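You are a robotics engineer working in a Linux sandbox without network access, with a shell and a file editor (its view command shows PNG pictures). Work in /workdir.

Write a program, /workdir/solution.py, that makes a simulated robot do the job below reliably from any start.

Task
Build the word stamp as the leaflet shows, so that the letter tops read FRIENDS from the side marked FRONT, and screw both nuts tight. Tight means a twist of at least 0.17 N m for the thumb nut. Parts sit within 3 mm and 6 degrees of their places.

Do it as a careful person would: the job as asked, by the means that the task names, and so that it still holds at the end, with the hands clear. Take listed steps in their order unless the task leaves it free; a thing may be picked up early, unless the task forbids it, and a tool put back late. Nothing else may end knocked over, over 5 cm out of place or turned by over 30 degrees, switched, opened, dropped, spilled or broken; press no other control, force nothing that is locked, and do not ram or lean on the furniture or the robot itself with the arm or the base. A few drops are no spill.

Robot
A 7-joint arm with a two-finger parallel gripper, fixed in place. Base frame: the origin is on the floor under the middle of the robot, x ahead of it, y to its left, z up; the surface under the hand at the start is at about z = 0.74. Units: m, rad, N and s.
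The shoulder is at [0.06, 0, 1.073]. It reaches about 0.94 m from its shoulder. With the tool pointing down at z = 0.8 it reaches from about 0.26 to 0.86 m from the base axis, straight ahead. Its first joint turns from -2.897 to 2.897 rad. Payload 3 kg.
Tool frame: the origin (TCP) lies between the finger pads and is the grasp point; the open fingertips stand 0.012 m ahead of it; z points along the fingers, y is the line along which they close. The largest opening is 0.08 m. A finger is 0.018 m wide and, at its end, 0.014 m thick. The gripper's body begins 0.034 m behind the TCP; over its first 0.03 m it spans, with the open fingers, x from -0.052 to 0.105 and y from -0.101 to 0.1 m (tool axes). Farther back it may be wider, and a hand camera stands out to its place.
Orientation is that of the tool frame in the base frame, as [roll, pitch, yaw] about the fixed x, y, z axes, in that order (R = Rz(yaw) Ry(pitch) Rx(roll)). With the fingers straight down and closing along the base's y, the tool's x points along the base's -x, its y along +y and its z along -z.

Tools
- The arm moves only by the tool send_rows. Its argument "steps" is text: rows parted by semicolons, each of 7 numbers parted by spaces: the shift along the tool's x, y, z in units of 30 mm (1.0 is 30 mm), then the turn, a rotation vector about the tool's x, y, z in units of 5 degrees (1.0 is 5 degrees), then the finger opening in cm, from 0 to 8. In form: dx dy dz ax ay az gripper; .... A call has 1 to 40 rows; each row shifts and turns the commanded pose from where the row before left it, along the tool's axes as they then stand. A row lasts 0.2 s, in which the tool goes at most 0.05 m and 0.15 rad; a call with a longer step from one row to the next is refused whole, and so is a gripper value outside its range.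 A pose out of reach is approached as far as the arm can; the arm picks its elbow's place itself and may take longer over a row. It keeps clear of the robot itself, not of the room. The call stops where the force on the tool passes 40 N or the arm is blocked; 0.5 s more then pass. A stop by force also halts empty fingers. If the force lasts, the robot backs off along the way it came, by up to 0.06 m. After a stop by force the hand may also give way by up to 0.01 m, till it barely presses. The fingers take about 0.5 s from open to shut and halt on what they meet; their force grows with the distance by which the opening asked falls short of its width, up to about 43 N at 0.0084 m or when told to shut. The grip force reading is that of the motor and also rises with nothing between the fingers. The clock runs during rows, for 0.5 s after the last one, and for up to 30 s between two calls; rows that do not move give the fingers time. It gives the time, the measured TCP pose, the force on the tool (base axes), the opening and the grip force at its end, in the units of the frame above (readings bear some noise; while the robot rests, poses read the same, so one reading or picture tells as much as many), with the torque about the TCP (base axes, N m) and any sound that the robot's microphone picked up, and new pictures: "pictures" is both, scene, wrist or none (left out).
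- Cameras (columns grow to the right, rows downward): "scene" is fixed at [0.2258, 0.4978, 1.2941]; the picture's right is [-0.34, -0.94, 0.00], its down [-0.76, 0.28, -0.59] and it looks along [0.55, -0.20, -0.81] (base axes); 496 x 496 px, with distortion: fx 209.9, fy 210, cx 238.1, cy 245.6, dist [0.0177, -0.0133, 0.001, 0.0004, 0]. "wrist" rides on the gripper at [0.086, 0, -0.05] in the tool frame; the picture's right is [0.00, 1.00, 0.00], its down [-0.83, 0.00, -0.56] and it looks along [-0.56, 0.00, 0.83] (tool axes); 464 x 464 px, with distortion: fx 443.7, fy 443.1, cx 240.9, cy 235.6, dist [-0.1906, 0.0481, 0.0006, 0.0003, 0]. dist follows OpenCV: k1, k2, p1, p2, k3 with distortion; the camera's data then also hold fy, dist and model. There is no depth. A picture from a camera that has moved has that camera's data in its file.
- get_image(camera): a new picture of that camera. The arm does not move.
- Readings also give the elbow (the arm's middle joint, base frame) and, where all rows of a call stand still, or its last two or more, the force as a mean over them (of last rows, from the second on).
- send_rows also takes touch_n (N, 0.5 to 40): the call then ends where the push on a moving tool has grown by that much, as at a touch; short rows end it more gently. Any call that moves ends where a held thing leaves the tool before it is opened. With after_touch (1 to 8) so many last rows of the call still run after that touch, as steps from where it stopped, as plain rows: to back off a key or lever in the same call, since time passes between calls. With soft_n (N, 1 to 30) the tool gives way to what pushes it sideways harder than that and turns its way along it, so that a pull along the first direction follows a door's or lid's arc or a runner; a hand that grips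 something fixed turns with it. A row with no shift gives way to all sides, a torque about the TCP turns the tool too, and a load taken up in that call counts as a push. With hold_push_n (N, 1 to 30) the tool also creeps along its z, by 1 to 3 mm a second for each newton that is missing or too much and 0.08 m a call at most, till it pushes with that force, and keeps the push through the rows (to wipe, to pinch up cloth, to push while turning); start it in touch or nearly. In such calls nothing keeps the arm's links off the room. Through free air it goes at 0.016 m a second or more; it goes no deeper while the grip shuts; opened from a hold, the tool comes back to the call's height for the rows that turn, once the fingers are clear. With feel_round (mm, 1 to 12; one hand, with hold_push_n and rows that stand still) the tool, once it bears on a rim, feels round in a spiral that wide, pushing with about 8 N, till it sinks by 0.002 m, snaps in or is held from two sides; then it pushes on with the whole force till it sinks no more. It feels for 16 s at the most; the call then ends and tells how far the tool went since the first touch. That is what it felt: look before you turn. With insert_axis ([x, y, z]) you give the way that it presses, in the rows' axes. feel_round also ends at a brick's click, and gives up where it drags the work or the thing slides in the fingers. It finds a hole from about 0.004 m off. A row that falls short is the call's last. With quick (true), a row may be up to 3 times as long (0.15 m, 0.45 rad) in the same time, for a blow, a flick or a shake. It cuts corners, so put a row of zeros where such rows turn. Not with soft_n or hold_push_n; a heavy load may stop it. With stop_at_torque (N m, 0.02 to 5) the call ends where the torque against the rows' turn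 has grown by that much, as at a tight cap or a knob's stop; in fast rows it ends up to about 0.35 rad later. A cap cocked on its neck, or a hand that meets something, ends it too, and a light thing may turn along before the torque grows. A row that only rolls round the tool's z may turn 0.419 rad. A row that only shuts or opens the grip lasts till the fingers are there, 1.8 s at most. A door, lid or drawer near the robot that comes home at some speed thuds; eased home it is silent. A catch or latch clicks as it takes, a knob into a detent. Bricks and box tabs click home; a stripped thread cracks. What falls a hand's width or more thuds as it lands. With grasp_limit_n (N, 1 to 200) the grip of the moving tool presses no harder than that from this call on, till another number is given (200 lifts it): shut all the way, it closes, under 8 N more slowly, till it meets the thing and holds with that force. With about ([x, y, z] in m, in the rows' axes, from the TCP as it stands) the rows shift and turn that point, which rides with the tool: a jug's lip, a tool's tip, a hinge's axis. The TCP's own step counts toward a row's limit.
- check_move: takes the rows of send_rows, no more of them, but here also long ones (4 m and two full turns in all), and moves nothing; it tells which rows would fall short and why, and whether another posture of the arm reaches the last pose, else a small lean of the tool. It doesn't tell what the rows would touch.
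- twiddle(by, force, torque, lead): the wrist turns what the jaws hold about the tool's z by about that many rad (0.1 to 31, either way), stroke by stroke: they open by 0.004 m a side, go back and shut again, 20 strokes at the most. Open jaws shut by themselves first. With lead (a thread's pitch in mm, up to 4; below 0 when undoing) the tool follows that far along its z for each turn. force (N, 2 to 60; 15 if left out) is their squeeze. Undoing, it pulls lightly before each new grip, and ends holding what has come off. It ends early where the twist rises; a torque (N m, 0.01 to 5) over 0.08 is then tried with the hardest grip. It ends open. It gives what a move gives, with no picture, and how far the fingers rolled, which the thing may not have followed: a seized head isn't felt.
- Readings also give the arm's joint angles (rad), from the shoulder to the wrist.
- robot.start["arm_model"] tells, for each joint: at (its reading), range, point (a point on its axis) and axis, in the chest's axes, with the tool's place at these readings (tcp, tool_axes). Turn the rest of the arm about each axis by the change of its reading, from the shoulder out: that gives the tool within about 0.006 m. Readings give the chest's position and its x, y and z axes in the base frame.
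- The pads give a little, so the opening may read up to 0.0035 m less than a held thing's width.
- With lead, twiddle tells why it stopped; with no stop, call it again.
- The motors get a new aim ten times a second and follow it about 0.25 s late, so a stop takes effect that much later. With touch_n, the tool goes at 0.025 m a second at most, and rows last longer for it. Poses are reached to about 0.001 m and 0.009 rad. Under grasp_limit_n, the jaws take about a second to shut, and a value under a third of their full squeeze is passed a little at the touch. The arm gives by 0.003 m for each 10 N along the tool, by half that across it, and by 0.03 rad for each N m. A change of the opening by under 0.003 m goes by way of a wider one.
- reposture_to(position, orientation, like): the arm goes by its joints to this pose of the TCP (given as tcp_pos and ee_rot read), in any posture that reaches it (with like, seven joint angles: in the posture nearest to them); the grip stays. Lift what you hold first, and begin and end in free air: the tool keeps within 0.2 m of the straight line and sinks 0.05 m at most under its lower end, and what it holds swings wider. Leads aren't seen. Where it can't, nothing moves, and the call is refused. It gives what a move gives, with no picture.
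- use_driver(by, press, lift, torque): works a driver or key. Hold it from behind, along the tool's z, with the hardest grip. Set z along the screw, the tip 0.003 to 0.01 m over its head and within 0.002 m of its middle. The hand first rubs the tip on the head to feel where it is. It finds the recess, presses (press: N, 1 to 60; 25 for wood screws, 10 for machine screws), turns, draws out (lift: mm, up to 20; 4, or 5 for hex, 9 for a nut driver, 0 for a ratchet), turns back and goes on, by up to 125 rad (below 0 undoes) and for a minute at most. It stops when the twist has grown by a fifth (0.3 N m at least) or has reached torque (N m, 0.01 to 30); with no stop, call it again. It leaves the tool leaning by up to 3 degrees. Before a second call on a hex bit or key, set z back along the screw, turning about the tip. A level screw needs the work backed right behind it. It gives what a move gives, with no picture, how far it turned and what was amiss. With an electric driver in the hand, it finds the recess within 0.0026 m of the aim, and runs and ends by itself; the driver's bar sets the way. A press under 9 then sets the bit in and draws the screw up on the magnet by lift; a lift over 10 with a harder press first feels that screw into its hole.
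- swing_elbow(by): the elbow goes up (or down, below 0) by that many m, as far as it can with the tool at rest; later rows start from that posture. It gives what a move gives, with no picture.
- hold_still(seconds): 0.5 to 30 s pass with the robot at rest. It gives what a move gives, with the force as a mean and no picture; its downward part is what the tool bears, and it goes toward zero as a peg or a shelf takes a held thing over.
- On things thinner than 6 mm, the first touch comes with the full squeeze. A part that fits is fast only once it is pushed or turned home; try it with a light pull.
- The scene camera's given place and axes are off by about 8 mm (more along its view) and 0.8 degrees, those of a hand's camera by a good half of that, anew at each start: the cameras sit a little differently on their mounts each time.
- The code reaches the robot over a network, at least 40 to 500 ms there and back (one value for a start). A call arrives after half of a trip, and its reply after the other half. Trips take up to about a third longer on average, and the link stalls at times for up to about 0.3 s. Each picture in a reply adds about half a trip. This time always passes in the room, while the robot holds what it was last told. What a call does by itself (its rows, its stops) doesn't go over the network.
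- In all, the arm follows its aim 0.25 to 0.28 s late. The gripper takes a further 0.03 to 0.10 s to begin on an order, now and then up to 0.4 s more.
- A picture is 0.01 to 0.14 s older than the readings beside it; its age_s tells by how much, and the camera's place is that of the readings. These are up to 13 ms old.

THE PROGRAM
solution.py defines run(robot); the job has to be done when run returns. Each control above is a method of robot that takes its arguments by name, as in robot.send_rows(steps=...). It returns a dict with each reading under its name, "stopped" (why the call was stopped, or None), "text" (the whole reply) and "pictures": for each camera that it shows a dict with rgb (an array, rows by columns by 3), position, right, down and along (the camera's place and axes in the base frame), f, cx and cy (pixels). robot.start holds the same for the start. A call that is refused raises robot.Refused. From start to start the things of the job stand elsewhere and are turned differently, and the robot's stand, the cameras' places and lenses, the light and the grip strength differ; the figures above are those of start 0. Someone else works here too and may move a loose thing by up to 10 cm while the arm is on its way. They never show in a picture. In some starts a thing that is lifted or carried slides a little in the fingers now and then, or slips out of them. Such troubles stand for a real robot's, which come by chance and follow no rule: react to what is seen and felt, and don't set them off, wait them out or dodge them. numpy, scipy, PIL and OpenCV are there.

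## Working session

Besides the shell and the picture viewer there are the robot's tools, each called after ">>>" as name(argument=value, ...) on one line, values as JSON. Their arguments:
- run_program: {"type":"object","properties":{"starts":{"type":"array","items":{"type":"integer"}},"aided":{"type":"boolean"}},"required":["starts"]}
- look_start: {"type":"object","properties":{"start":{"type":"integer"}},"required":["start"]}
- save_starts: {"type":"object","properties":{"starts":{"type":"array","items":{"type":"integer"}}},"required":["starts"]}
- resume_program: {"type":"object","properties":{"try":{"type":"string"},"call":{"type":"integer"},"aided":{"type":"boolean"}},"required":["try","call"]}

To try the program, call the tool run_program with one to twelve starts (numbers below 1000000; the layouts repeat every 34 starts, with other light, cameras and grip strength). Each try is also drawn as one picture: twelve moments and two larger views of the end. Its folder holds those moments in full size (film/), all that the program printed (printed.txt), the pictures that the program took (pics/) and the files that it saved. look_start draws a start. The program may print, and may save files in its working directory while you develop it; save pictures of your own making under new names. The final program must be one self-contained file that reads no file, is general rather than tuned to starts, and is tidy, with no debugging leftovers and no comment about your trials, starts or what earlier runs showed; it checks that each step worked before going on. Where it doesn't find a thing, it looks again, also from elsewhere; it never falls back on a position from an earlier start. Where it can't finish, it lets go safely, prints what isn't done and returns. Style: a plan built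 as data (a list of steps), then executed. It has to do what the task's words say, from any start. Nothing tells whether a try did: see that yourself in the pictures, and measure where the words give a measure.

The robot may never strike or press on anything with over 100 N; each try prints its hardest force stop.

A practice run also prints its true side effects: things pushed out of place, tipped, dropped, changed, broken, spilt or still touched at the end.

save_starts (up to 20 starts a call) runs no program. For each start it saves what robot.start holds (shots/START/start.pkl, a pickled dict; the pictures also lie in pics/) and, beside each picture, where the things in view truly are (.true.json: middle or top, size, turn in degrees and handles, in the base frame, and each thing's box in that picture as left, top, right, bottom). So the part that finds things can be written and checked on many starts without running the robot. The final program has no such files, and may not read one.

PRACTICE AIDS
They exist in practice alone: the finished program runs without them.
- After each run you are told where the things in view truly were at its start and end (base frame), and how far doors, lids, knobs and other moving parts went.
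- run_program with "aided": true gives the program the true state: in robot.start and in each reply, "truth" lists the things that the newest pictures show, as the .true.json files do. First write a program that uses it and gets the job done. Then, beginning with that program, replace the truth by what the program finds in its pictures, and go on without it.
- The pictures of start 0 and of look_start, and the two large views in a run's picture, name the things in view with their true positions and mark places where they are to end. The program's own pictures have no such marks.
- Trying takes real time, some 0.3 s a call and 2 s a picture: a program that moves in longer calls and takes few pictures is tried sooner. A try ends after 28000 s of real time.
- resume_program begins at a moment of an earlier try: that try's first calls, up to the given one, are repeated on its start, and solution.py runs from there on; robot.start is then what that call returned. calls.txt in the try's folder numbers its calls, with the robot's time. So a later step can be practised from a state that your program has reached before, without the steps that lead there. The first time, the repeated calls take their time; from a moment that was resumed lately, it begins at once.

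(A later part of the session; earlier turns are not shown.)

```bash
cd /workdir; cat src/g_hold.py; cat -n src/h_steps.py
```

```text
# ---------------------------------------------------------------- choosing a hold

STANDOFF = 0.045
FINGERTIPS = np.array(list(product((-0.009, 0.009), (-0.014, 0.014), [0.012], [1]))).T
LEANINGS = np.array([hand_pose((0, 0, 0), 0, lean) @ shift(aside, 0, -back) for lean, back, aside in product(
    range(-180, 180, 5), (0.003, 0.006, 0.009, 0.012), (-0.008, -0.004, 0, 0.004, 0.008))])


@dataclass
class Hold:
    """A grip: the tool's pose in the part's frame, the width held, the opening to come with, the part's pose
    over the table when it is laid aside from it and once it has settled, and whether it can be fitted from it."""
    cost: float
    tool: np.ndarray
    width: float
    opening: float
    release: np.ndarray
    rest: np.ndarray
    fits: bool = False


def resting(part, T):
    """A part's pose, moved up or down onto a floor at z = 0."""
    return shift(z=-apply(T, part.corners)[:, 2].min()) @ T


def landings(part, site):
    """The ways to lay a part aside from a site: how it is turned when it is let go, how it then comes to
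    rest, and how far it may fall. The hand can't always right a part, but it can start it tipping."""
    if part.long:
        rolls = [(0, 0, 0.0), (58, 0, 0.004), (100, 100, 0.0), (150, 100, 0.004)]
        return [(turn("x", s * a), turn("x", s * b), fall) for a, b, fall in rolls for s in ((-1, 1) if a else (1,))]
    if site.skew:
        return [(np.eye(4), np.eye(4), 0.0)]
    turns = [turn("y", a) @ inv(pose(site.frame[:3, :3])) for a in (0, 90, 180, 270)]
    if part.letter:
        return [(T, T, 0.0 if T[2, 2] > 0.9 else 0.006) for T in turns]
    return [(turn("y", tilt) @ T, T, 0.006 if T[2, 2] > 0.9 else 0.01) for T in turns for tilt in (-15, 0, 15)]


@lru_cache
def hand_hull(opening):
    points = np.vstack([HAND_BODY + [0, 0, 0.002], skin(fingers(opening), 1.0)])
    return points[ConvexHull(points).vertices]


def lowest_of_hand(tools, opening):
    return (tools[:, 2, :3] @ hand_hull(opening).T).min(1) + tools[:, 2, 3]


def carrying_holds(part):
    """The grips with which a part can be taken up as it lies and laid aside, better upright than not."""
    floor = apply(part.pose, part.corners)[:, 2].min()
    for site in part.sites:
        slant = abs(angle_between(part.pose[:3, :3] @ site.frame[:3, 1], UP) - 90)
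        if slant > 25:
            continue
        ticks = np.linspace(-0.8, 0.8, 5)
        met = inv(LEANINGS) @ np.array(list(product(ticks * site.face[0], [0], ticks * site.face[1], [1]))).T
        cover = np.mean((abs(met[:, 0]) < 0.0085) & (abs(met[:, 2]) < 0.011), 1)
        tools, opening = site.frame @ LEANINGS, site.width + site.skew + 0.014
        lean = angle_between((part.pose @ tools)[:, :3, 2], -UP)
        fine = (cover > 0.3) & (lean < 62) & (lowest_of_hand(part.pose @ tools, opening) > floor + 0.0015)
        fine &= (tools @ FINGERTIPS)[:, 2].min(1) > site.ledge
        costs = 4 + site.cost + 4 * (1 - cover) + lean / 60 + slant / 8 + 30 * abs(inv(LEANINGS)[:, 0, 3])
        for release, rest, fall in landings(part, site):
            tipping = angle_between(release[2, :3], rest[2, :3])
            release, rest = resting(part, release), resting(part, rest)
            drop = np.maximum(0.003 - lowest_of_hand(release @ tools, opening), 0)
            steep = angle_between((release @ tools)[:, :3, 2], -UP)
            for k in np.flatnonzero(fine & (steep < 62) & (drop <= fall)):
                cost = costs[k] + 6 * (1 - rest[2, 2]) + steep[k] / 120 + 300 * drop[k] + tipping / 30
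                yield Hold(cost, tools[k], site.width, opening, shift(z=drop[k]) @ release, rest)


def fitting_holds(part):
    """The grips from which a part can be fitted; there are none unless it stands upright."""
    width, standing = part.sites[0].width, resting(part, np.eye(4))
    upright = angle_between(part.pose[:3, 2], UP) < 15
    return [Hold(cost, tool, width, width + 0.014, standing, standing, True) for tool, cost in part.fitting if upright]


def clearance(bench, part, hold, boxes):
    """The room that the hand has to come in and grip a part, and how deep it dips into cloth."""
    tool, points, floors = part.pose @ hold.tool, hand_points(round(hold.opening, 4)), [TABLE, BOARD]
    checks = [(0, points[len(HAND_BODY) + len(HAND_NECK):], floors, 0), (0, HAND_BODY, floors + part.boxes(), 0.002),
              (0, HAND_NECK, floors, 0.01), *[(back, points, [], 0) for back in (0.012, 0.026, STANDOFF)]]
    room = np.inf
    for back, some, more, margin in checks:
        room = min(room, distance(apply(tool @ shift(z=-back), some), boxes + more) - margin)
        if room <= 0:
            return room, 0
    points = apply(tool, points)
    return room, max((on_map(bench.cloths, points) - points[:, 2]).max() + 0.003, 0)


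def seat_for(part, hold):
    """The part's seat; the bar and the nuts, which fit several ways round, are turned to suit the hand."""
    facing = heading_of(-hold.tool[:, 0])
    return part.seat @ turn("z", 0 if part.letter else 180 * (abs(facing) < 90) if part.long else 90 - facing)


def spot_for(bench, part, hold):
    """A place on the free table in front of the board where a part can be laid aside and taken up again."""
    def awkwardness(point):
        to_edge = (point - LAYBY[0][:2, 3] + LAYBY[1][:2]).min()
        return abs(norm(point - inv(bench.arm.place)[:2, 3]) - 0.57) + 2 * max(0.15 - to_edge, 0)

    laid = replace(part, pose=hold.rest)
    onward = min(fitting_holds(laid) or carrying_holds(laid), key=lambda h: h.cost)
    grips = [(hold.release @ hold.tool, hold.opening), (hold.rest @ onward.tool, onward.opening)]
    points = sorted(product(np.arange(-0.48, 0.4, 0.04), (-0.17, -0.21, -0.25)), key=awkwardness)
    others, outline = [*bench.part_boxes(part), (BOARD[0] @ shift(y=0.02), BOARD[1])], skin(laid.boxes(), 0.01)
    spots = [shift(x, y, TABLE_Z) @ turn("z", yaw) for x, y in points for yaw in range(0, 360, 30)]
    spots = [T for T in spots if over(apply(T, outline), LAYBY).all() and distance(apply(T, outline), others) >= 0.05][:180]
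    strain = np.arange(len(spots)) / 150
    for (tool, _), height in product(grips, (0, 0.09)) if spots else ():
        q, reached = bench.arm.solve(shift(z=height) @ np.array(spots) @ tool)
        strain += np.where(reached, abs(q[:, 4]) / 2 + abs(q[:, 5] - 0.9) + abs(q[:, 6] + 0.8) / 4, np.inf) / 4
    boxes = bench.obstacles(part) + [BOARD]
    for k in np.argsort(strain)[:np.isfinite(strain).sum()]:
        if all(distance(apply(spots[k] @ tool, hand_points(round(opening, 4))), boxes) > 0.015 for tool, opening in grips):
            return spots[k]
    raise Trouble(f"there is no room to lay the {part.name} aside")


def choose_hold(bench, part, to_fit, ignoring=None):
    """The best grip that the arm reaches and has room for, unlike those that came to nothing; or None."""
    holds = [*carrying_holds(part), *(fitting_holds(part) if to_fit else [])]
    holds += [replace(hold, cost=hold.cost + 0.6, opening=hold.opening - 0.007) for hold in holds]
    holds.sort(key=lambda hold: hold.cost)
    boxes, best, least = bench.obstacles(part, ignoring), None, np.inf
    for first in range(0, len(holds), 150):
        batch = [hold for hold in holds[first:first + 150] if hold.cost < least]
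        if not batch:
            break
        joints, reached = bench.arm.solve([part.pose @ hold.tool for hold in batch])
        for hold, q in compress(zip(batch, joints), reached):
            tool = part.pose @ hold.tool
            cost = hold.cost + 3 * max(0.25 - abs(q[5]), 0) + 4 * max(abs(q[2]) - 0.4, 0)
            cost += sum(2 for T in bench.failed if norm((T - tool)[:3, 3]) < 0.015 and norm(rotvec(inv(T) @ tool)) < 0.3)
            room, dip = clearance(bench, part, hold, boxes) if cost < least else (0, 0)
            cost += 500 * max(0.004 - room, 0) + min(800 * dip, 12 + 100 * dip)
            if room > 0.0012 and cost < least:
                before = tool @ shift(z=-STANDOFF)
                stops = [before, shift(z=0.06) @ before, shift(z=0.09) @ tool] + [seat_for(part, hold) @ hold.tool] * hold.fits
                if bench.arm.solve(stops)[1].all() and distance(bench.arm.wrist(q), boxes + [TABLE]) > 0.005:
                    best, least = replace(hold, cost=cost), cost
    return best


     1	# ---------------------------------------------------------------- handling parts
     2	
     3	def let_go(bench, opening):
     4	    """Opens the fingers and draws them back along their own line."""
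     5	    bench.arm.grip(opening)
     6	    bench.held = None
     7	    bench.arm.move(bench.arm.tool @ shift(z=-STANDOFF), 0.01)
     8	
     9	
    10	def pick_up(bench, part, hold):
    11	    arm, seen = bench.arm, part.pose
    12	    bench.failed.append(seen @ hold.tool)
    13	    bench.rise()
    14	    arm.grip(hold.opening)
    15	    bench.descend_to(seen @ hold.tool @ shift(z=-STANDOFF))
    16	    part.pose = follow(arm.look(), part, bench.blockers(part))
    17	    if part.pose is None or norm(apply(part.pose, part.corners) - apply(seen, part.corners), axis=1).max() > 0.004:
    18	        bench.examine(part, seen)
    19	        raise Trouble(f"the {part.name} is not where it was seen")
    20	    tool, part.pose = part.pose @ hold.tool, None
    21	    stopped = arm.move(tool, 0.004, touch_n=3) or arm.settle(tool) or norm((arm.tool - tool)[:3, 3]) > 0.002
    22	    if not stopped:
    23	        arm.grip(0)
    24	    if stopped or not -0.0035 < arm.gap - hold.width < 0.002:
    25	        let_go(bench, hold.opening)
    26	        bench.examine(part, seen)
    27	        raise Trouble(f"the fingers did not get hold of the {part.name}")
    28	    miss = inv(tool) @ arm.tool
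    29	    bench.held, bench.hold, bench.failed = part, replace(hold, tool=hold.tool @ shift(miss[0, 3], 0, miss[2, 3])), []
    30	    arm.nudge((0, 0, 0.02), 0.005)
    31	    bench.rise()
    32	
    33	
    34	def put_down(bench):
    35	    """Lays the held part aside; a bar that is let go aslant is swept over."""
    36	    arm, part, hold = bench.arm, bench.held, bench.hold
    37	    spot = spot_for(bench, part, hold)
    38	    tool, slant = spot @ hold.release @ hold.tool, (spot @ hold.release)[:3, 2] * [1, 1, 0]
    39	    bench.travel(bench.raised(tool))
    40	    if not arm.move(shift(z=0.015) @ tool, 0.005, touch_n=3):
    41	        arm.settle(shift(z=0.015) @ tool)
    42	        arm.nudge((0, 0, -0.0165), 0.0015, touch_n=2)
    43	    bench.check_load()
    44	    if part.long and 0.1 < norm(slant) < 0.9:
    45	        arm.grip(hold.width + 0.004)
    46	        arm.nudge(-0.03 * unit(slant), 0.004, touch_n=5)
    47	    let_go(bench, hold.opening)
    48	    bench.examine(part, spot @ hold.rest)
    49	
    50	
    51	def empty_hand(bench):
    52	    """Lays aside what is held or, failing that, sets it down where it is."""
    53	    try:
    54	        if bench.held is not None:
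    55	            put_down(bench)
    56	    except Trouble as trouble:
    57	        print(trouble)
    58	        if bench.held is not None:
    59	            bench.arm.nudge((0, 0, TABLE_Z - bench.arm.tool[2, 3]), 0.005, touch_n=2)
    60	            let_go(bench, bench.hold.opening)
    61	
    62	
    63	def make_way(bench, part):
    64	    """Lays aside a loose part that keeps the hand from another."""
    65	    def apart(other):
    66	        return norm(skin(part.boxes(), 0.01)[:, None] - skin(other.boxes(), 0.02), axis=-1).min()
    67	
    68	    loose = [other for other in bench.parts.values() if other is not part and other.pose is not None and not other.fitted]
    69	    for other in sorted(loose, key=apart):
    70	        if apart(other) < 0.1 and (hold := choose_hold(bench, other, False)):
    71	            pick_up(bench, other, hold)
    72	            return put_down(bench)
    73	    bench.examine(part, part.pose)
    74	    raise Trouble(f"the hand can't get at the {part.name}")
    75	
    76	
    77	def look_at_load(bench):
    78	    """Takes a picture, and corrects the hold if the upright part has slid down between the fingers."""
    79	    view = bench.arm.look()
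    80	    bench.check_load()
    81	    drop = sag(view, bench.held, bench.arm.tool @ inv(bench.hold.tool))
    82	    if abs(drop) > 0.0025:
    83	        bench.hold = replace(bench.hold, tool=shift(z=drop) @ bench.hold.tool)
    84	    return view
    85	
    86	
    87	def insert(bench):
    88	    """Lowers the held part into its socket or over its stud, and lets it go there. Once it is half-way in it
    89	    is never drawn back: a nut that has caught its thread would take the frame along."""
    90	    arm, part = bench.arm, bench.held
    91	    travel = (0 if part.letter else STUD_TOP) - apply(part.seat, part.corners)[:, 2].min()
    92	
    93	    def tool(height):
    94	        return shift(z=height) @ seat_for(part, bench.hold) @ bench.hold.tool
    95	
    96	    def is_in():
    97	        look_at_load(bench)
    98	        return (arm.tool - tool(0))[2, 3] < 0.55 * travel
    99	
   100	    bench.travel(bench.raised(tool(travel + 0.04)))
   101	    if not bench.relocate(look_at_load(bench), 0.012):
   102	        raise BoardMoved("the letter frame is not where it was seen")
   103	    for _ in range(2):
   104	        if not arm.move(tool(travel + 0.008), 0.005, touch_n=3):
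   105	            arm.settle(tool(travel + 0.008))
   106	        bench.relocate(look_at_load(bench), 0.002)
   107	        arm.settle(tool(travel + 0.008))
   108	        arm.nudge((0, 0, -travel - 0.0065), 0.002, touch_n=3)
   109	        if not (done := is_in()):
   110	            arm.feel(0.004)
   111	        if done or is_in():
   112	            part.pose = seat_for(part, bench.hold)
   113	            return let_go(bench, bench.hold.opening - 0.004)
   114	        arm.nudge((0, 0, 0.015))
   115	    raise Trouble(f"the {part.name} does not go into its place")
   116	
   117	
   118	def inspect(bench, part):
   119	    """Looks at a part in its place. Gives how far it stands over its pose there, or None if it isn't seen."""
   120	    board_seen = False
   121	    for heading in (90, 50, 130):
   122	        view = bench.look_at(apply(part.pose, part.middle) * [0.8, 1, 1], 0.28 if part.long else 0.2, heading, 0)
   123	        if bench.relocate(view, 0.012):
   124	            board_seen, spreads = True, [0.0004, 0.0004, 0.004, 0.01, 0.01, 0.003]
   125	            T, share = refine([view], part.pieces, part.pose, spreads, bench.blockers(part))
   126	            if shows([view], part, T, share) and angle_between(T[:3, 2], UP) < 5:
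   127	                return (T - part.pose)[2, 3]
   128	    if not board_seen:
   129	        raise BoardMoved("the letter frame is not where it was seen")
   130	    return None
   131	
   132	
   133	def check_seat(bench, part):
   134	    """Notes whether a part sits in its place, and if not, how it lies."""
   135	    height = inspect(bench, part)
   136	    part.fitted = height is not None and -0.006 < height < 0.003
   137	    if not part.fitted:
   138	        bench.examine(part, part.pose)
   139	
   140	
   141	def is_home(part):
   142	    """Whether a part was found in its place; a nut may have gone down its stud."""
   143	    x, y, z = (part.pose - part.seat)[:3, 3]
   144	    aligned = angle_between(part.pose[:3, 2], UP) < 5 and (not part.letter or part.pose[0, 0] > 0.9)
   145	    return aligned and np.hypot(x, y) < 0.0025 and z < 0.003
   146	
   147	
   148	def reach_nut(bench, nut, heading):
   149	    """Brings the open fingers round a nut on its stud. Gives the tool's pose there."""
   150	    tool = hand_pose(nut.pose[:3, 3] + 0.001 * UP, heading)
   151	    bench.rise()
   152	    bench.arm.grip(0.036)
   153	    bench.descend_to(tool)
   154	    bench.arm.settle(tool)
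   155	    return tool
   156	
   157	
   158	def leave_nut(bench, nut, turns):
   159	    """Lets go of a nut that was given some turns, and measures its new height."""
   160	    let_go(bench, 0.036)
   161	    nut.pose = shift(z=-min(turns * THREAD_PITCH, nut_gap(nut))) @ nut.pose
   162	    height = inspect(bench, nut)
   163	    if height is None:
   164	        nut.fitted = False
   165	        bench.examine(nut, nut.pose)
   166	        raise Trouble(f"the {nut.name} is not seen on its stud")
   167	    nut.pose = shift(z=height) @ nut.pose
   168	
   169	
   170	def nut_gap(nut):
   171	    """How far a nut is from the bar."""
   172	    return nut.pose[2, 3] - NUT_HEIGHT - BAR_TOP
   173	
   174	
   175	# ---------------------------------------------------------------- the steps
   176	
   177	FRAME_LEVEL = 0.74 - TABLE_Z
   178	CALIBRATION = [(0, 45), (0, -15), (90, 10), (180, -15), (180, 45)]
   179	SNUG, TIGHT = 0.09, 0.18
   180	
   181	
   182	def overviews(bench):
   183	    """Pictures of the room in the base frame: the scene camera's, then the hand's from all round."""
   184	    yield View(bench.robot.get_image(camera="scene")["pictures"]["scene"])
   185	    for bearing in (0, 35, 70, -35, -70):
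   186	        bench.arm.place = turn("z", bearing - 90) @ shift(0, 0.62, FRAME_LEVEL)
   187	        yield View(bench.look_at((0, 0, 0), 0.55, 90, 20).picture)
   188	
   189	
   190	def find_frame(bench):
   191	    """Sets the bench frame on the letter frame and calibrates the hand's camera on it."""
   192	    arm, former = bench.arm, bench.arm.place
   193	    arm.look()
   194	    for overview in overviews(bench):
   195	        arm.place, score = find_board(overview, FRAME_LEVEL + BOARD_Z)
   196	        if score > 0.15:
   197	            arm.white = white_point([bench.look_at((0, -0.03, 0), 0.42, 90, 30)])
   198	            T, share = fit_board(arm.look(), 0.04)
   199	            if share > 0.4:
   200	                arm.place = arm.place @ shift(*T[:2, 3]) @ turn("z", heading_of(T[:, 0]))
   201	                views = [bench.look_at((0, 0, 0), 0.25, *side) for side in CALIBRATION]
   202	                place, mount, share = calibrate(views, arm.place, arm.mount, 0.003)
   203	                if share > 0.6:
   204	                    arm.place, arm.mount = place, mount
   205	                    return
   206	    arm.place = former
   207	    raise Trouble("can't find the letter frame")
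   208	
   209	
   210	def take_stock(bench):
   211	    views = bench.survey()
   212	    bench.leaflet = find_leaflet(views) or bench.leaflet
   213	    bench.cloths, bench.spares = find_cloths(views), find_spares(views)
   214	    loose = [part for part in bench.parts.values() if not part.fitted and part is not bench.held]
   215	    for part in loose:
   216	        part.pose = None
   217	    bench.find(loose, views)
   218	
   219	
   220	def fit(bench, name):
   221	    """Brings a part to its place; one that lies awkwardly is first laid aside to be gripped anew."""
   222	    part = bench.parts[name]
   223	    for _ in range(8):
   224	        if part.fitted:
   225	            return
   226	        if part.pose is None:
   227	            bench.find([part])
   228	        if is_home(part):
   229	            part.pose, part.fitted = shift(z=(part.pose - part.seat)[2, 3]) @ part.seat, True
   230	        elif (hold := choose_hold(bench, part, True)) is None:
   231	            make_way(bench, part)
   232	        elif hold.fits:
   233	            pick_up(bench, part, hold)
   234	            insert(bench)
   235	            check_seat(bench, part)
   236	        else:
   237	            pick_up(bench, part, hold)
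   238	            put_down(bench)
   239	    raise Trouble(f"the {name} does not sit in its place")
   240	
   241	
   242	def proofread(bench):
   243	    """Checks every letter before the bar covers them, and sets anew any that is amiss."""
   244	    for peg in (bench.parts[f"peg {letter}"] for letter in WORD):
   245	        if peg.fitted:
   246	            check_seat(bench, peg)
   247	        fit(bench, peg.name)
   248	
   249	
   250	def run_down(bench, *names):
   251	    """Turns the nuts in turn till both are just over the bar, which one nut alone would tip."""
   252	    for name in names:
   253	        fit(bench, name)
   254	    for _ in range(12):
   255	        nut = max((bench.parts[name] for name in names), key=nut_gap)
   256	        turns = min(nut_gap(nut) / THREAD_PITCH - 1, 2.45)
   257	        if turns < 0.6:
   258	            return
   259	        reach_nut(bench, nut, 90)
   260	        bench.arm.twiddle(turns)
   261	        leave_nut(bench, nut, turns)
   262	    raise Trouble("the nuts do not run down their studs")
   263	
   264	
   265	def screw(bench, name, torque, further):
   266	    """Turns a nut by quarter turns till it resists with the torque, and then by a further angle, or back."""
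   267	    arm, nut = bench.arm, bench.parts[name]
   268	    fit(bench, name)
   269	    tool = reach_nut(bench, nut, 135)
   270	    for strokes in range(12):
   271	        if reached := arm.wrench(tool, 90, torque):
   272	            arm.wrench(tool @ turn("z", max(-further, 0)), further)
   273	            break
   274	    leave_nut(bench, nut, (strokes + further / 90) / 4)
   275	    if not reached or nut_gap(nut) > 0.0025:
   276	        raise Trouble(f"the {name} does not come tight on the bar")
   277	
   278	
   279	def withdraw(bench):
   280	    """Takes the hand well clear."""
   281	    bench.look_at((0, 0, 0), 0.38, 90, 10)
   282	
   283	
   284	PLAN = [
   285	    ("find the letter frame", find_frame),
   286	    ("find the loose parts", take_stock),
   287	    *[(f"set peg {letter} in its socket", fit, f"peg {letter}") for letter in WORD],
   288	    ("read the word", proofread),
   289	    ("lay the handle bar over the studs", fit, "handle bar"),
   290	    ("put the left nut on its stud", fit, "left nut"),
   291	    ("put the right nut on its stud", fit, "right nut"),
   292	    ("run the nuts down", run_down, "left nut", "right nut"),
   293	    ("set the left nut just clear of the bar", screw, "left nut", SNUG, -90),
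   294	    ("tighten the right nut", screw, "right nut", TIGHT, 90),
   295	    ("tighten the left nut", screw, "left nut", TIGHT, 90),
   296	    ("try the right nut again", screw, "right nut", TIGHT, 90),
   297	    ("take the hand clear", withdraw),
   298	]
   299	
   300	
   301	def carry_out(bench, title, action, *arguments, tries=8):
   302	    """Runs a step till it has worked, each time from empty fingers. Tells whether it has."""
   303	    lost = False
   304	    for _ in range(tries):
   305	        try:
   306	            if lost:
   307	                find_frame(bench)
   308	                take_stock(bench)
   309	                lost = False
   310	            empty_hand(bench)
   311	            action(bench, *arguments)
   312	            return True
   313	        except (Trouble, bench.robot.Refused) as trouble:
   314	            print(f"{title}: {trouble}")
   315	            lost = lost or isinstance(trouble, BoardMoved)
   316	            if isinstance(trouble, Missing):
   317	                break
   318	    return False
   319	
   320	
   321	def run(robot):
   322	    bench = Bench(robot)
   323	    for number, step in enumerate(PLAN):
   324	        if not carry_out(bench, *step):
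   325	            carry_out(bench, *PLAN[-1], tries=2)
   326	            print("Not done: " + "; ".join(title for title, *_ in PLAN[number:-1] or PLAN[-1:]))
   327	            return
   328	    print("The stamp reads FRIENDS and both nuts are tight.")
```

```bash
cd /workdir; cat dev/harness.py; cat dev/dry.py; cat dev/ed.py; cat dev/ev.sh; cat dev/wr.sh; grep -n "def sag" -A16 runs/018_start154/solution.py
```

```text
# ================= dev harness
import pickle, time, traceback, builtins
DROPS={}; TIME_CAP=2600
def _install():
    G=globals(); out=open('log.txt','w'); S=dict(depth=0,bench=None,npic=0,truth={},pics=[],last=None)
    def say(*a): builtins.print(f"{S['bench'].arm.state['time_s'] if S['bench'] else 0:7.1f} "+' '*S['depth']+' '.join(str(x) for x in a),file=out,flush=True)
    def fmt(x):
        if isinstance(x,Part): return x.name
        if isinstance(x,Hold): 
            return f"Hold(c{x.cost:.1f} w{x.width*1e3:.0f} o{x.opening*1e3:.0f} fits{int(x.fits)} rest{angle_between(x.rest[:3,2],UP):.0f} {fmt(x.tool)})"
        if isinstance(x,np.ndarray) and x.shape==(4,4):
            return f"[{x[0,3]*1e3:.1f} {x[1,3]*1e3:.1f} {x[2,3]*1e3:.1f} h{heading_of(x[:,0]):.1f} t{angle_between(x[:3,2],UP):.1f}]"
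        if isinstance(x,np.ndarray): return str(np.round(x,4).tolist()) if x.size<8 else '#'
        if isinstance(x,(float,np.floating)): return f'{x:.4f}'
        if isinstance(x,(list,tuple)): return '('+' '.join(map(fmt,x[:4]))+')'
        if isinstance(x,View): return f"v{x.picture.get('n','?')}"
        if isinstance(x,(Bench,Arm)): return ''
        return str(x)[:90] if x is None or isinstance(x,(str,int,bool,np.bool_)) else '.'
    def true_of(part):
        b=S['bench']; key={'h':'handle bar'}.get(part.name[0]) or (part.pieces[0].paint+' letter peg' if part.letter else 'thumb nut')
        return [t for t in S['last'] or [] if t['name']==key]
    def tfmt(t):
        b=S['bench']; p=apply(inv(b.arm.place),t['centre'])*1e3
        return f"T<{p[0]:.1f} {p[1]:.1f} {p[2]:.1f} y{wrap(t.get('yaw',0)-heading_of(b.arm.place[:,0])):.0f} t{t.get('tilt')}>"
    def centre(part,T): return apply(T,(0,0,-0.0184) if part.letter else (0,0,0.016) if part.long else (0,0,-0.0075))
    def trace(owner,name,enter=True,post=None,show=None):
        f=owner[name] if isinstance(owner,dict) else getattr(owner,name)
        def g(*a,**k):
            args=' '.join(fmt(x) for x in (a if show is None else [a[i] for i in show if i<len(a)]))+' '+' '.join(f'{n}={fmt(v)}' for n,v in k.items())
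            if enter: say('>',name,args)
            S['depth']+=1; t0=time.process_time()
            try: r=f(*a,**k)
            except Exception as e:
                S['depth']-=1; say('!',name,repr(e)[:200]); raise
            S['depth']-=1; dt=time.process_time()-t0
            if not enter or r is not None or post: say('<',name,'' if enter else args,'=',fmt(r),post(r,*a) if post else '',f'{dt:.0f}s' if dt>4 and not enter else '')
            return r
        if isinstance(owner,dict): owner[name]=g
        else: setattr(owner,name,g)
    def state(r,arm,*a):
        s=arm.state; return f"at{fmt(arm.tool)} F{np.round(s['wrist_force'],1).tolist()} gap{s['finger_gap']*1e3:.1f}"
    def cmp(part,T):
        if T is None: return ' '.join(map(tfmt,true_of(part)))
        ts=sorted(true_of(part),key=lambda t:norm(apply(inv(S['bench'].arm.place),t['centre'])-centre(part,T)))[:1]
        return f"c{np.round(centre(part,T)*1e3,1).tolist()} "+' '.join(map(tfmt,ts))
    for n in ('pick_up','put_down','make_way','insert','inspect','leave_nut','let_go'): trace(G,n)
    trace(G,'carry_out',show=(1,))
    trace(G,'sag',False,show=(0,1)); trace(G,'choose_hold',False,show=(1,2)); trace(G,'spot_for',False,show=(1,))
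    trace(G,'follow',False,lambda r,v,p,b:cmp(p,r),show=(0,1)); trace(G,'recognise',False,lambda r,v,p,*a:cmp(p,r and r[0]),show=(0,1,2))
    def sh(r,views,part,T,share):
        m,w=sum(agreement(v,part.pieces,T) for v in views); return f"agree{m/max(w,1e-9):.2f} read{fmt(lettering(views,part,T) if part.letter else None)} "+cmp(part,T)
    trace(G,'shows',False,sh,show=(1,2,3))
    trace(G,'find_board',False,show=()); trace(G,'calibrate',False,lambda r,*a:fmt(r[1]),show=()); trace(G,'find_leaflet',False,show=()); trace(G,'find_spares',False,lambda r,*a:len(r),show=())
    def fr(r,v,reach,*a): return ' '.join(tfmt(t) for t in S['last'] or [] if t['name']=='letter frame')
    trace(G,'fit_board',False,fr,show=(0,1))
    trace(Bench,'find',show=()); trace(Bench,'survey')
    trace(Arm,'feel',False,lambda r,arm,*a:state(r,arm))
    trace(Arm,'twiddle',False,lambda r,arm,*a:state(r,arm)+f" {arm.state['stopped']} "+arm.state['text'][-40:].replace('\n',' '))
    trace(Arm,'wrench',False,lambda r,arm,*a:state(r,arm)+f" M{arm.state['moment'][2]} ff{arm.state['finger_force']}"); trace(Arm,'twist_felt',False,lambda r,arm,*a:f'h{heading_of(arm.tool[:,0]):.0f}')
    trace(Arm,'nudge',False,state); trace(Arm,'grip',False,state); trace(Arm,'settle',False,state)
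    look=Arm.look
    def look2(arm):
        if arm.state['time_s']>TIME_CAP: raise SystemError('time cap')
        v=look(arm); S['npic']+=1; v.picture['n']=S['npic']; S['last']=arm.state.get('truth'); b=S['bench']
        rec=dict(picture=v.picture,hand=v.hand,gap=v.gap,place=arm.place,mount=arm.mount,white=arm.white,truth=S['last'],time=arm.state['time_s'],
                 held=b.held and b.held.name,hold=b.hold and b.hold.tool,parts={n:(p.pose,p.fitted) for n,p in b.parts.items()},why=traceback.extract_stack()[-2].name)
        with open('views.pkl','ab') as f: pickle.dump(rec,f)
        if b.held is not None: say('look',fmt(v),'held',cmp(b.held,arm.tool@inv(b.hold.tool)),fmt(arm.tool@inv(b.hold.tool)))
        for t in S['last'] or []:
            k=t['name']; old=S['truth'].get(k)
            if k!='thumb nut' and old and 'centre' in t and norm(np.array(old['centre'])-t['centre'])>0.003 and not (b.held and true_of(b.held) and k==true_of(b.held)[0]['name']): say('MOVED',k,tfmt(old),tfmt(t))
            S['truth'][k]=t
        return v
    Arm.look=look2
    for n in ('send','swing'):
        def wrapit(f,n):
            def g(arm,*a,**k):
                r=f(arm,*a,**k); snd=arm.state.get('sound') or arm.state.get('sounds')
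                if r or snd: say('STOP',n,fmt(r),snd or '',state(r,arm))
                return r
            return g
        setattr(Arm,n,wrapit(getattr(Arm,n),n))
    if DROPS:
        travel=Bench.travel; left={}
        def travel2(b,goal):
            rng=S.setdefault('rng',np.random.default_rng(int(b.robot.start['pictures']['wrist']['rgb'].sum())))
            if b.held is not None:
                kind='peg' if b.held.letter else b.held.name; left.setdefault(kind,DROPS.get(kind,0))
                if left[kind]>0 and rng.random()<(0.25 if kind=='peg' else 0.8):
                    left[kind]-=1; b.rise(); arm=b.arm; q=arm.joints+(arm.solve([goal])[0][0]-arm.joints)*rng.uniform(0.1,1)
                    T=inv(arm.place)@arm.forward(q[None])[0][0]
                    if b.path_is_clear(arm.joints,q):
                        try: arm.swing(T,q)
                        except b.robot.Refused: pass
                    say('DROP',b.held.name,fmt(arm.tool@inv(b.hold.tool))); v=rng.normal(0,0.012,3)*[1,1,0]; arm.opening=0.06
                    arm.send([arm.row(v,[0,0,rng.normal(0,0.05)])]*3); arm.aim=arm.measured(); arm.grip(0); b.check_load()
            return travel(b,goal)
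        Bench.travel=travel2
    init=Bench.__init__
    def init2(b,robot): init(b,robot); S['bench']=b
    Bench.__init__=init2
    def pr(*a): say('PRINT',*a); builtins.print(f"{S['bench'].arm.state['time_s']:.0f}",*a)
    G['print']=pr
    return say
_run=run
def run(robot):
    say=_install()
    try: _run(robot)
    except Exception: say(traceback.format_exc()); raise
from sim import *
import copy, builtins
class Fake:
    class Refused(Exception): pass
    def __init__(s,n,shake=0):
        s.w=setup(n); s.start=s.w.robot.start; s.kin=s.w.arm; s.P=s.w.arm.place; s.T=s.kin.measured(); s.q=s.kin.joints; s.gap=0.08; s.held=None; s.t=0; s.n=n; s.picks=[]
        rng=np.random.default_rng(n+1000*shake)
        for i,p in enumerate(s.w.parts.values()):
            if p.pose is None: p.pose=shift(0.2+0.07*(i%2),-0.04 if not p.letter else -0.16-0.05*i,0)@resting(p,np.eye(4)); p.pose=shift(z=floor_under(p.pose[:3,3]))@p.pose
        if shake:
            for p in s.w.parts.values():
                if rng.random()<0.4:
                    for _ in range(50):
                        T=shift(*(p.pose[:2,3]+rng.uniform(-0.07,0.07,2)))@turn('z',rng.uniform(0,360) if not p.long else heading_of(p.pose[:,0])+rng.uniform(-30,30))@p.rests[rng.integers(len(p.rests))]
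                        T=shift(z=floor_under(T[:3,3])-apply(T,p.corners)[:,2].min())@T
                        if distance(skin(placed(T,p.shape),0.005),swollen(s.w.obstacles(p),0.0)+[(B@shift(z=0.01),h+[0,0,0.01]) for B,h in FIXTURES])>0.006 and norm(apply(s.P,T[:3,3])[:2])<0.9: p.pose=T; break
    def reply(s,pic=False):
        C=s.T@CAMERA; r=dict(tcp_pos=s.T[:3,3].tolist(),ee_rot=Rotation.from_matrix(s.T[:3,:3]).as_euler('xyz'),finger_gap=s.gap,stopped=None,time_s=s.t,moment=[0,0,0.25]); r['joint angles']=s.q
        if s.held: s.held.pose=inv(s.P)@s.T@s.grasp
        r['pictures']={'wrist':dict(s.start['pictures']['wrist'],position=C[:3,3],right=C[:3,0],down=C[:3,1],along=C[:3,2]),'scene':s.start['pictures']['scene']}
        return r
    def get_image(s,camera): return s.reply()
    def reposture_to(s,position,orientation,like):
        s.T=pose(Rotation.from_euler('xyz',orientation).as_matrix(),position); s.q=np.array(like); s.t+=3; return s.reply()
    def twiddle(s,by,lead,torque):
        tool=inv(s.P)@s.T; nut=min(s.w.parts.values(),key=lambda p:norm((p.pose-tool)[:3,3])); d=min(by/2/np.pi*0.001,nut_gap(nut)+0.0005); nut.pose=shift(z=-d)@nut.pose
        s.t+=by*4; r=s.reply(); r['stopped']='rose to the torque' if nut_gap(nut)<-0.00049 else None; return r
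    def send_rows(s,steps,**k):
        for row in steps.split(';'):
            v=np.array(row.split(),float); s.T=s.T@twist([*v[:3]*0.03,*np.radians(v[3:6]*5)]); s.t+=0.2
        s.t+=0.8; tool=inv(s.P)@s.T
        if 'stop_at_torque' in k: return dict(s.reply(),stopped='torque')
        if v[6]==0 and s.held is None and B.parts['right nut'].fitted: s.gap=0.021; return s.reply()
        if abs(v[:6]).max()>0:
            q,ok=s.kin.solve([tool]); s.q=q[0]
            if not ok[0]: print('  unreachable row',tool[:3,3],q[0])
            r=distance(apply(tool,hand_points(round(s.gap,3))),[*FIXTURES,TABLE,BOARD,*s.w.spares]+[b for p in s.w.parts.values() if p.pose is not None and p is not s.held for b in p.boxes()])
            if r<=0: print('  touch at',tool[:3,3],'gap',round(s.gap,3),'holding',s.held and s.held.name)
        if v[6]==0 and s.held is None:
            p=min(s.w.parts.values(),key=lambda p:distance(tool[None,:3,3],p.boxes())); s.held=p; s.grasp=inv(tool)@p.pose
            s.gap=B.parts[p.name].pose is None and HOLD[0].width; s.picks.append(p.name[-1] if p.letter else p.name[0])
        elif v[6]>0:
            if s.held:
                p=s.held; s.held=None; p.pose=tool@s.grasp
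                if norm((p.pose-p.seat)[:3,3])<0.004: p.pose[2,3]=p.seat[2,3]
                else: p.pose=shift(z=floor_under(p.pose[:3,3])-apply(p.pose,p.corners)[:,2].min())@p.pose
            s.gap=v[6]/100
        return s.reply()
HOLD=[None]
def dry(n,shake=0):
    global B
    R=Fake(n,shake); W=R.w.parts
    lib.find_board=lambda v,z:(R.P,0.4); lib.white_point=lambda v:np.ones(3); lib.fit_board=lambda *a:(np.eye(4),0.9); lib.calibrate=lambda v,p,m,s:(p,m,0.9)
    lib.find_leaflet=lambda v:R.w.leaflet; lib.find_cloths=lambda v:R.w.cloths; lib.find_spares=lambda v:R.w.spares
    lib.sightings=lambda p,v,t,lift=0:[W[p.name].pose]; lib.recognise=lambda v,p,r,b:(W[p.name].pose,0.9); lib.follow=lambda v,p,b:W[p.name].pose
    lib.sag=lambda *a:0; lib.agreement=lambda *a:np.ones(2); lib.shows=lambda *a:True
    lib.refine=lambda v,pieces,T,*a,**k:(next(W[p.name].pose for p in B.parts.values() if p.pieces is pieces),0.9)
    init=Bench.__init__; pu=lib.pick_up
    def i2(b,r):
        global B
        init(b,r); B=b
    def pu2(b,p,h): HOLD[0]=h; return pu(b,p,h)
    Bench.__init__=i2; lib.pick_up=pu2; t0=time.time()
    lib.print=lambda m: None if m.startswith('The stamp') else print('  ',m)
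    try: lib.run(R)
    finally: Bench.__init__=init; lib.pick_up=pu
    print(n,shake,''.join(R.picks),f'sim {R.t:.0f}s cpu {time.time()-t0:.0f}s',flush=True)
if __name__=='__main__':
    for a in sys.argv[1:]: dry(*map(int,a.split(':')))
def path(f): return '/workdir/'+(f if '/' in f else 'src/'+f)
def sub(f,a,b):
    f=path(f); s=open(f).read(); assert s.count(a)==1,(f,s.count(a),a); open(f,'w').write(s.replace(a,b))
def between(f,a,b,new):
    f=path(f); s=open(f).read(); assert s.count(a)==1,(f,a); i=s.index(a); j=s.index(b,i+1) if b else len(s); open(f,'w').write(s[:i]+new+s[j:])
# ev.sh run from to : events only
awk -v a=$2 -v b=$3 '$1+0>=a && $1+0<=b' /workdir/runs/$1/log.txt | sed -e 's/  */ /g' -e 's/the force on the tool changed by as much as was asked; the commanded po/TOUCH/' -e 's/; the commanded pose is now the measured one//' -e 's/handle bar/bar/' | awk '/< recognise/{if(!/= None/){sub(/< recognise \(.*\) [a-zA-Z ]+ \[[^]]*\] =/,"rec"); last=$0; n++} else none++; next} /choose_hold|PRINT|make_way|STOP.*(left the|limit|block)|follow.*None|spot_for|> survey/{if(last!=""||none){print last, "(" n "/" none ")"; last=""; n=0; none=0}; print}' | cut -c1-${4:-170}
for r in "$@"; do printf "%s " $r; awk '/carry_out set the left nut just/{f=1} f' /workdir/runs/$r/log.txt | grep -E "> carry_out|< wrench|crack" | sed -e 's/  */ /g' | awk '/carry_out/{printf "| "; next} /crack/{printf "CRACK "; next} {match($0,/at\[[^]]*\]/); split(substr($0,RSTART,RLENGTH),a," "); h=substr(a[4],2); if($0~/= True/) printf "T%.0f ",-45-h; else printf ". "; ff=$NF} END{print ff}'; done
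758:def sag(view, part, T):
759-    """How far a held part has slid down between the fingers from the pose T."""
760-    def trial(drop):
761-        U, share = refine([view], part.pieces, shift(z=-drop) @ T, [0.0002, 0.0002, 0.001, 0, 0, 0], reaches=NARROW)
762-        matching, whole = agreement(view, part.pieces, U)
763-        return share + 0.5 * matching / max(whole, 1e-9) - 5 * abs(drop), (T - U)[2, 3]
764-
765-    return max(map(trial, np.arange(-0.003, 0.0161, 0.001)))[1]
766-
767-
768-def find_board(view, z):
769-    """The bench frame as a picture in the base frame shows it (wooden board, green mat), and how well."""
770-    cell, size = 0.006, 70
771-    xs, ys = np.arange(-0.7, 1.5, cell), np.arange(-1.4, 1.4, cell)
772-    seen = view.rectify(np.ones(view.rgb.shape[:2], np.float32), xs, ys, z) > 0.99
773-    red, green, blue = view.rgb.transpose(2, 0, 1) / (view.rgb.sum(-1) + 40)
774-    maps = [view.rectify(feature, xs, ys, z) for feature in (red - blue, green - red)]
```

```bash
cd /workdir; for r in runs/018_*; do echo "== $r"; cat $r/printed.txt | cut -c1-160 | head -14; done; grep -n "feel" runs/018_*/log.txt | cut -c1-200 | head -50
```

```text
== runs/018_start154
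962 put the right nut on its stud: the right nut does not go into its place
1021 put the right nut on its stud: the right nut slipped out of the fingers
1082 put the right nut on its stud: the right nut is not where it was seen
1112 put the right nut on its stud: the right nut is not where it was seen
1140 put the right nut on its stud: the right nut is not where it was seen
1170 put the right nut on its stud: the right nut is not where it was seen
1200 put the right nut on its stud: the right nut is not where it was seen
1919 The stamp reads FRIENDS and both nuts are tight.
== runs/018_start195
463 set peg N in its socket: the peg N slipped out of the fingers
891 put the right nut on its stud: the right nut slipped out of the fingers
1620 The stamp reads FRIENDS and both nuts are tight.
== runs/018_start204
352 set peg I in its socket: the peg I slipped out of the fingers
876 lay the handle bar over the studs: the handle bar slipped out of the fingers
1660 The stamp reads FRIENDS and both nuts are tight.
== runs/018_start211
1540 The stamp reads FRIENDS and both nuts are tight.
== runs/018_start213
1599 The stamp reads FRIENDS and both nuts are tight.
== runs/018_start217
1801 The stamp reads FRIENDS and both nuts are tight.
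== runs/018_start218
259 set peg F in its socket: the peg F slipped out of the fingers
984 lay the handle bar over the studs: the handle bar is not where it was seen
1817 The stamp reads FRIENDS and both nuts are tight.
== runs/018_start223
1372 The stamp reads FRIENDS and both nuts are tight.
== runs/018_start224
1531 The stamp reads FRIENDS and both nuts are tight.
== runs/018_start225
1474 The stamp reads FRIENDS and both nuts are tight.
== runs/018_start227
1384 The stamp reads FRIENDS and both nuts are tight.
== runs/018_start237
1470 The stamp reads FRIENDS and both nuts are tight.
runs/018_start154/log.txt:146:  418.5   < feel  0.0040  = None at[1.0 -1.9 15.4 h0.5 t179.5] F[-2.0, -0.5, 5.3] gap23.4 
runs/018_start154/log.txt:412:  942.1   < feel  0.0040  = None at[91.5 4.2 55.0 h-89.8 t179.9] F[0.6, 0.1, 0.0] gap20.0 
runs/018_start154/log.txt:426:  959.4   < feel  0.0040  = None at[90.8 4.8 54.9 h-89.8 t179.9] F[-0.5, -0.2, 1.4] gap20.0 
runs/018_start195/log.txt:89:  292.9   < feel  0.0040  = None at[-36.6 -0.1 12.7 h-0.6 t180.0] F[0.1, 1.0, 0.3] gap23.4 
runs/018_start195/log.txt:122:  358.8   < feel  0.0040  = None at[-16.0 1.1 13.7 h-0.1 t179.9] F[0.8, 0.0, 0.2] gap23.0 
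runs/018_start195/log.txt:154:  429.6   < feel  0.0040  = None at[1.6 -2.0 13.1 h-0.1 t178.9] F[9.8, 4.2, 4.0] gap22.8 
runs/018_start195/log.txt:339:  782.5   < feel  0.0040  = None at[19.1 -0.0 43.3 h0.9 t179.4] F[0.6, 0.3, 0.4] gap19.5 
runs/018_start195/log.txt:371:  858.7   < feel  0.0040  = None at[-92.7 3.3 51.0 h-90.4 t179.6] F[-4.7, -6.9, 7.3] gap19.7 
runs/018_start195/log.txt:419:  984.8   < feel  0.0040  = None at[91.1 -4.3 52.8 h-90.3 t179.8] F[0.0, 2.1, 5.9] gap19.8 
runs/018_start204/log.txt:394:  964.8   < feel  0.0040  = None at[20.6 -1.1 42.7 h0.2 t179.5] F[-0.3, 0.0, 0.6] gap19.6 
runs/018_start204/log.txt:428: 1014.9   < feel  0.0040  = None at[-91.9 0.4 50.0 h-90.1 t179.8] F[-0.9, -0.7, -0.4] gap21.2 
runs/018_start204/log.txt:462: 1071.5   < feel  0.0040  = None at[92.4 -0.3 48.3 h-89.6 t179.6] F[-0.1, 0.4, 1.0] gap21.0 
runs/018_start211/log.txt:182:  527.8   < feel  0.0040  = None at[3.4 1.5 14.4 h1.2 t179.7] F[-0.6, -0.5, 1.3] gap23.3 
runs/018_start211/log.txt:332:  789.1   < feel  0.0040  = None at[23.9 1.1 43.2 h-0.6 t180.0] F[0.5, -0.1, -0.1] gap19.8 
runs/018_start211/log.txt:366:  853.5   < feel  0.0040  = None at[-91.9 -0.6 51.3 h-90.0 t179.9] F[-2.2, 0.7, -1.4] gap19.9 
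runs/018_start217/log.txt:386: 1072.3   < feel  0.0040  = None at[-91.6 -5.0 50.9 h-88.1 t178.9] F[8.2, -0.5, 7.0] gap20.0 
runs/018_start218/log.txt:406: 1051.0   < feel  0.0040  = None at[21.0 -0.5 43.5 h-0.4 t179.9] F[-0.4, -0.6, -0.1] gap19.7 
runs/018_start218/log.txt:468: 1175.3   < feel  0.0040  = None at[92.6 -0.4 51.5 h-90.6 t179.9] F[-0.4, -0.5, -0.2] gap21.1 
runs/018_start224/log.txt:86:  335.8   < feel  0.0040  = None at[-55.2 -1.0 13.4 h-0.1 t179.4] F[0.8, 0.2, -0.2] gap23.5 
runs/018_start224/log.txt:206:  576.9   < feel  0.0040  = None at[23.1 -1.8 13.2 h-179.8 t179.6] F[0.3, 1.1, 0.9] gap23.5 
runs/018_start224/log.txt:381:  886.4   < feel  0.0040  = None at[91.4 -2.2 47.1 h-91.6 t179.9] F[3.8, -5.1, 5.7] gap19.9 
runs/018_start225/log.txt:126:  393.3   < feel  0.0040  = None at[-16.8 -0.2 13.3 h-0.1 t178.9] F[0.5, -0.6, 0.7] gap23.3 
runs/018_start225/log.txt:159:  463.8   < feel  0.0040  = None at[2.1 -1.9 13.6 h-0.1 t179.4] F[-0.4, 0.6, 0.0] gap23.4 
runs/018_start225/log.txt:221:  590.5   < feel  0.0040  = None at[42.1 -1.5 13.4 h-0.4 t179.2] F[0.0, 0.7, 0.1] gap23.3 
runs/018_start225/log.txt:343:  791.3   < feel  0.0040  = None at[-92.3 2.0 50.4 h-90.1 t179.7] F[-0.8, 0.2, 0.6] gap21.2 
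runs/018_start227/log.txt:174:  465.3   < feel  0.0040  = None at[2.0 -0.4 12.6 h0.3 t179.6] F[0.5, -0.6, 0.6] gap23.9 
runs/018_start237/log.txt:89:  303.4   < feel  0.0040  = None at[-37.3 -0.3 12.6 h0.1 t179.5] F[-0.5, -0.6, 0.1] gap23.5 
runs/018_start237/log.txt:198:  543.1   < feel  0.0040  = None at[22.2 -1.8 13.0 h-0.1 t179.5] F[0.0, 0.4, 0.5] gap23.4 
runs/018_start237/log.txt:319:  736.6   < feel  0.0040  = None at[22.3 1.0 43.5 h-0.2 t177.7] F[-0.9, 1.2, 0.7] gap19.7 
```

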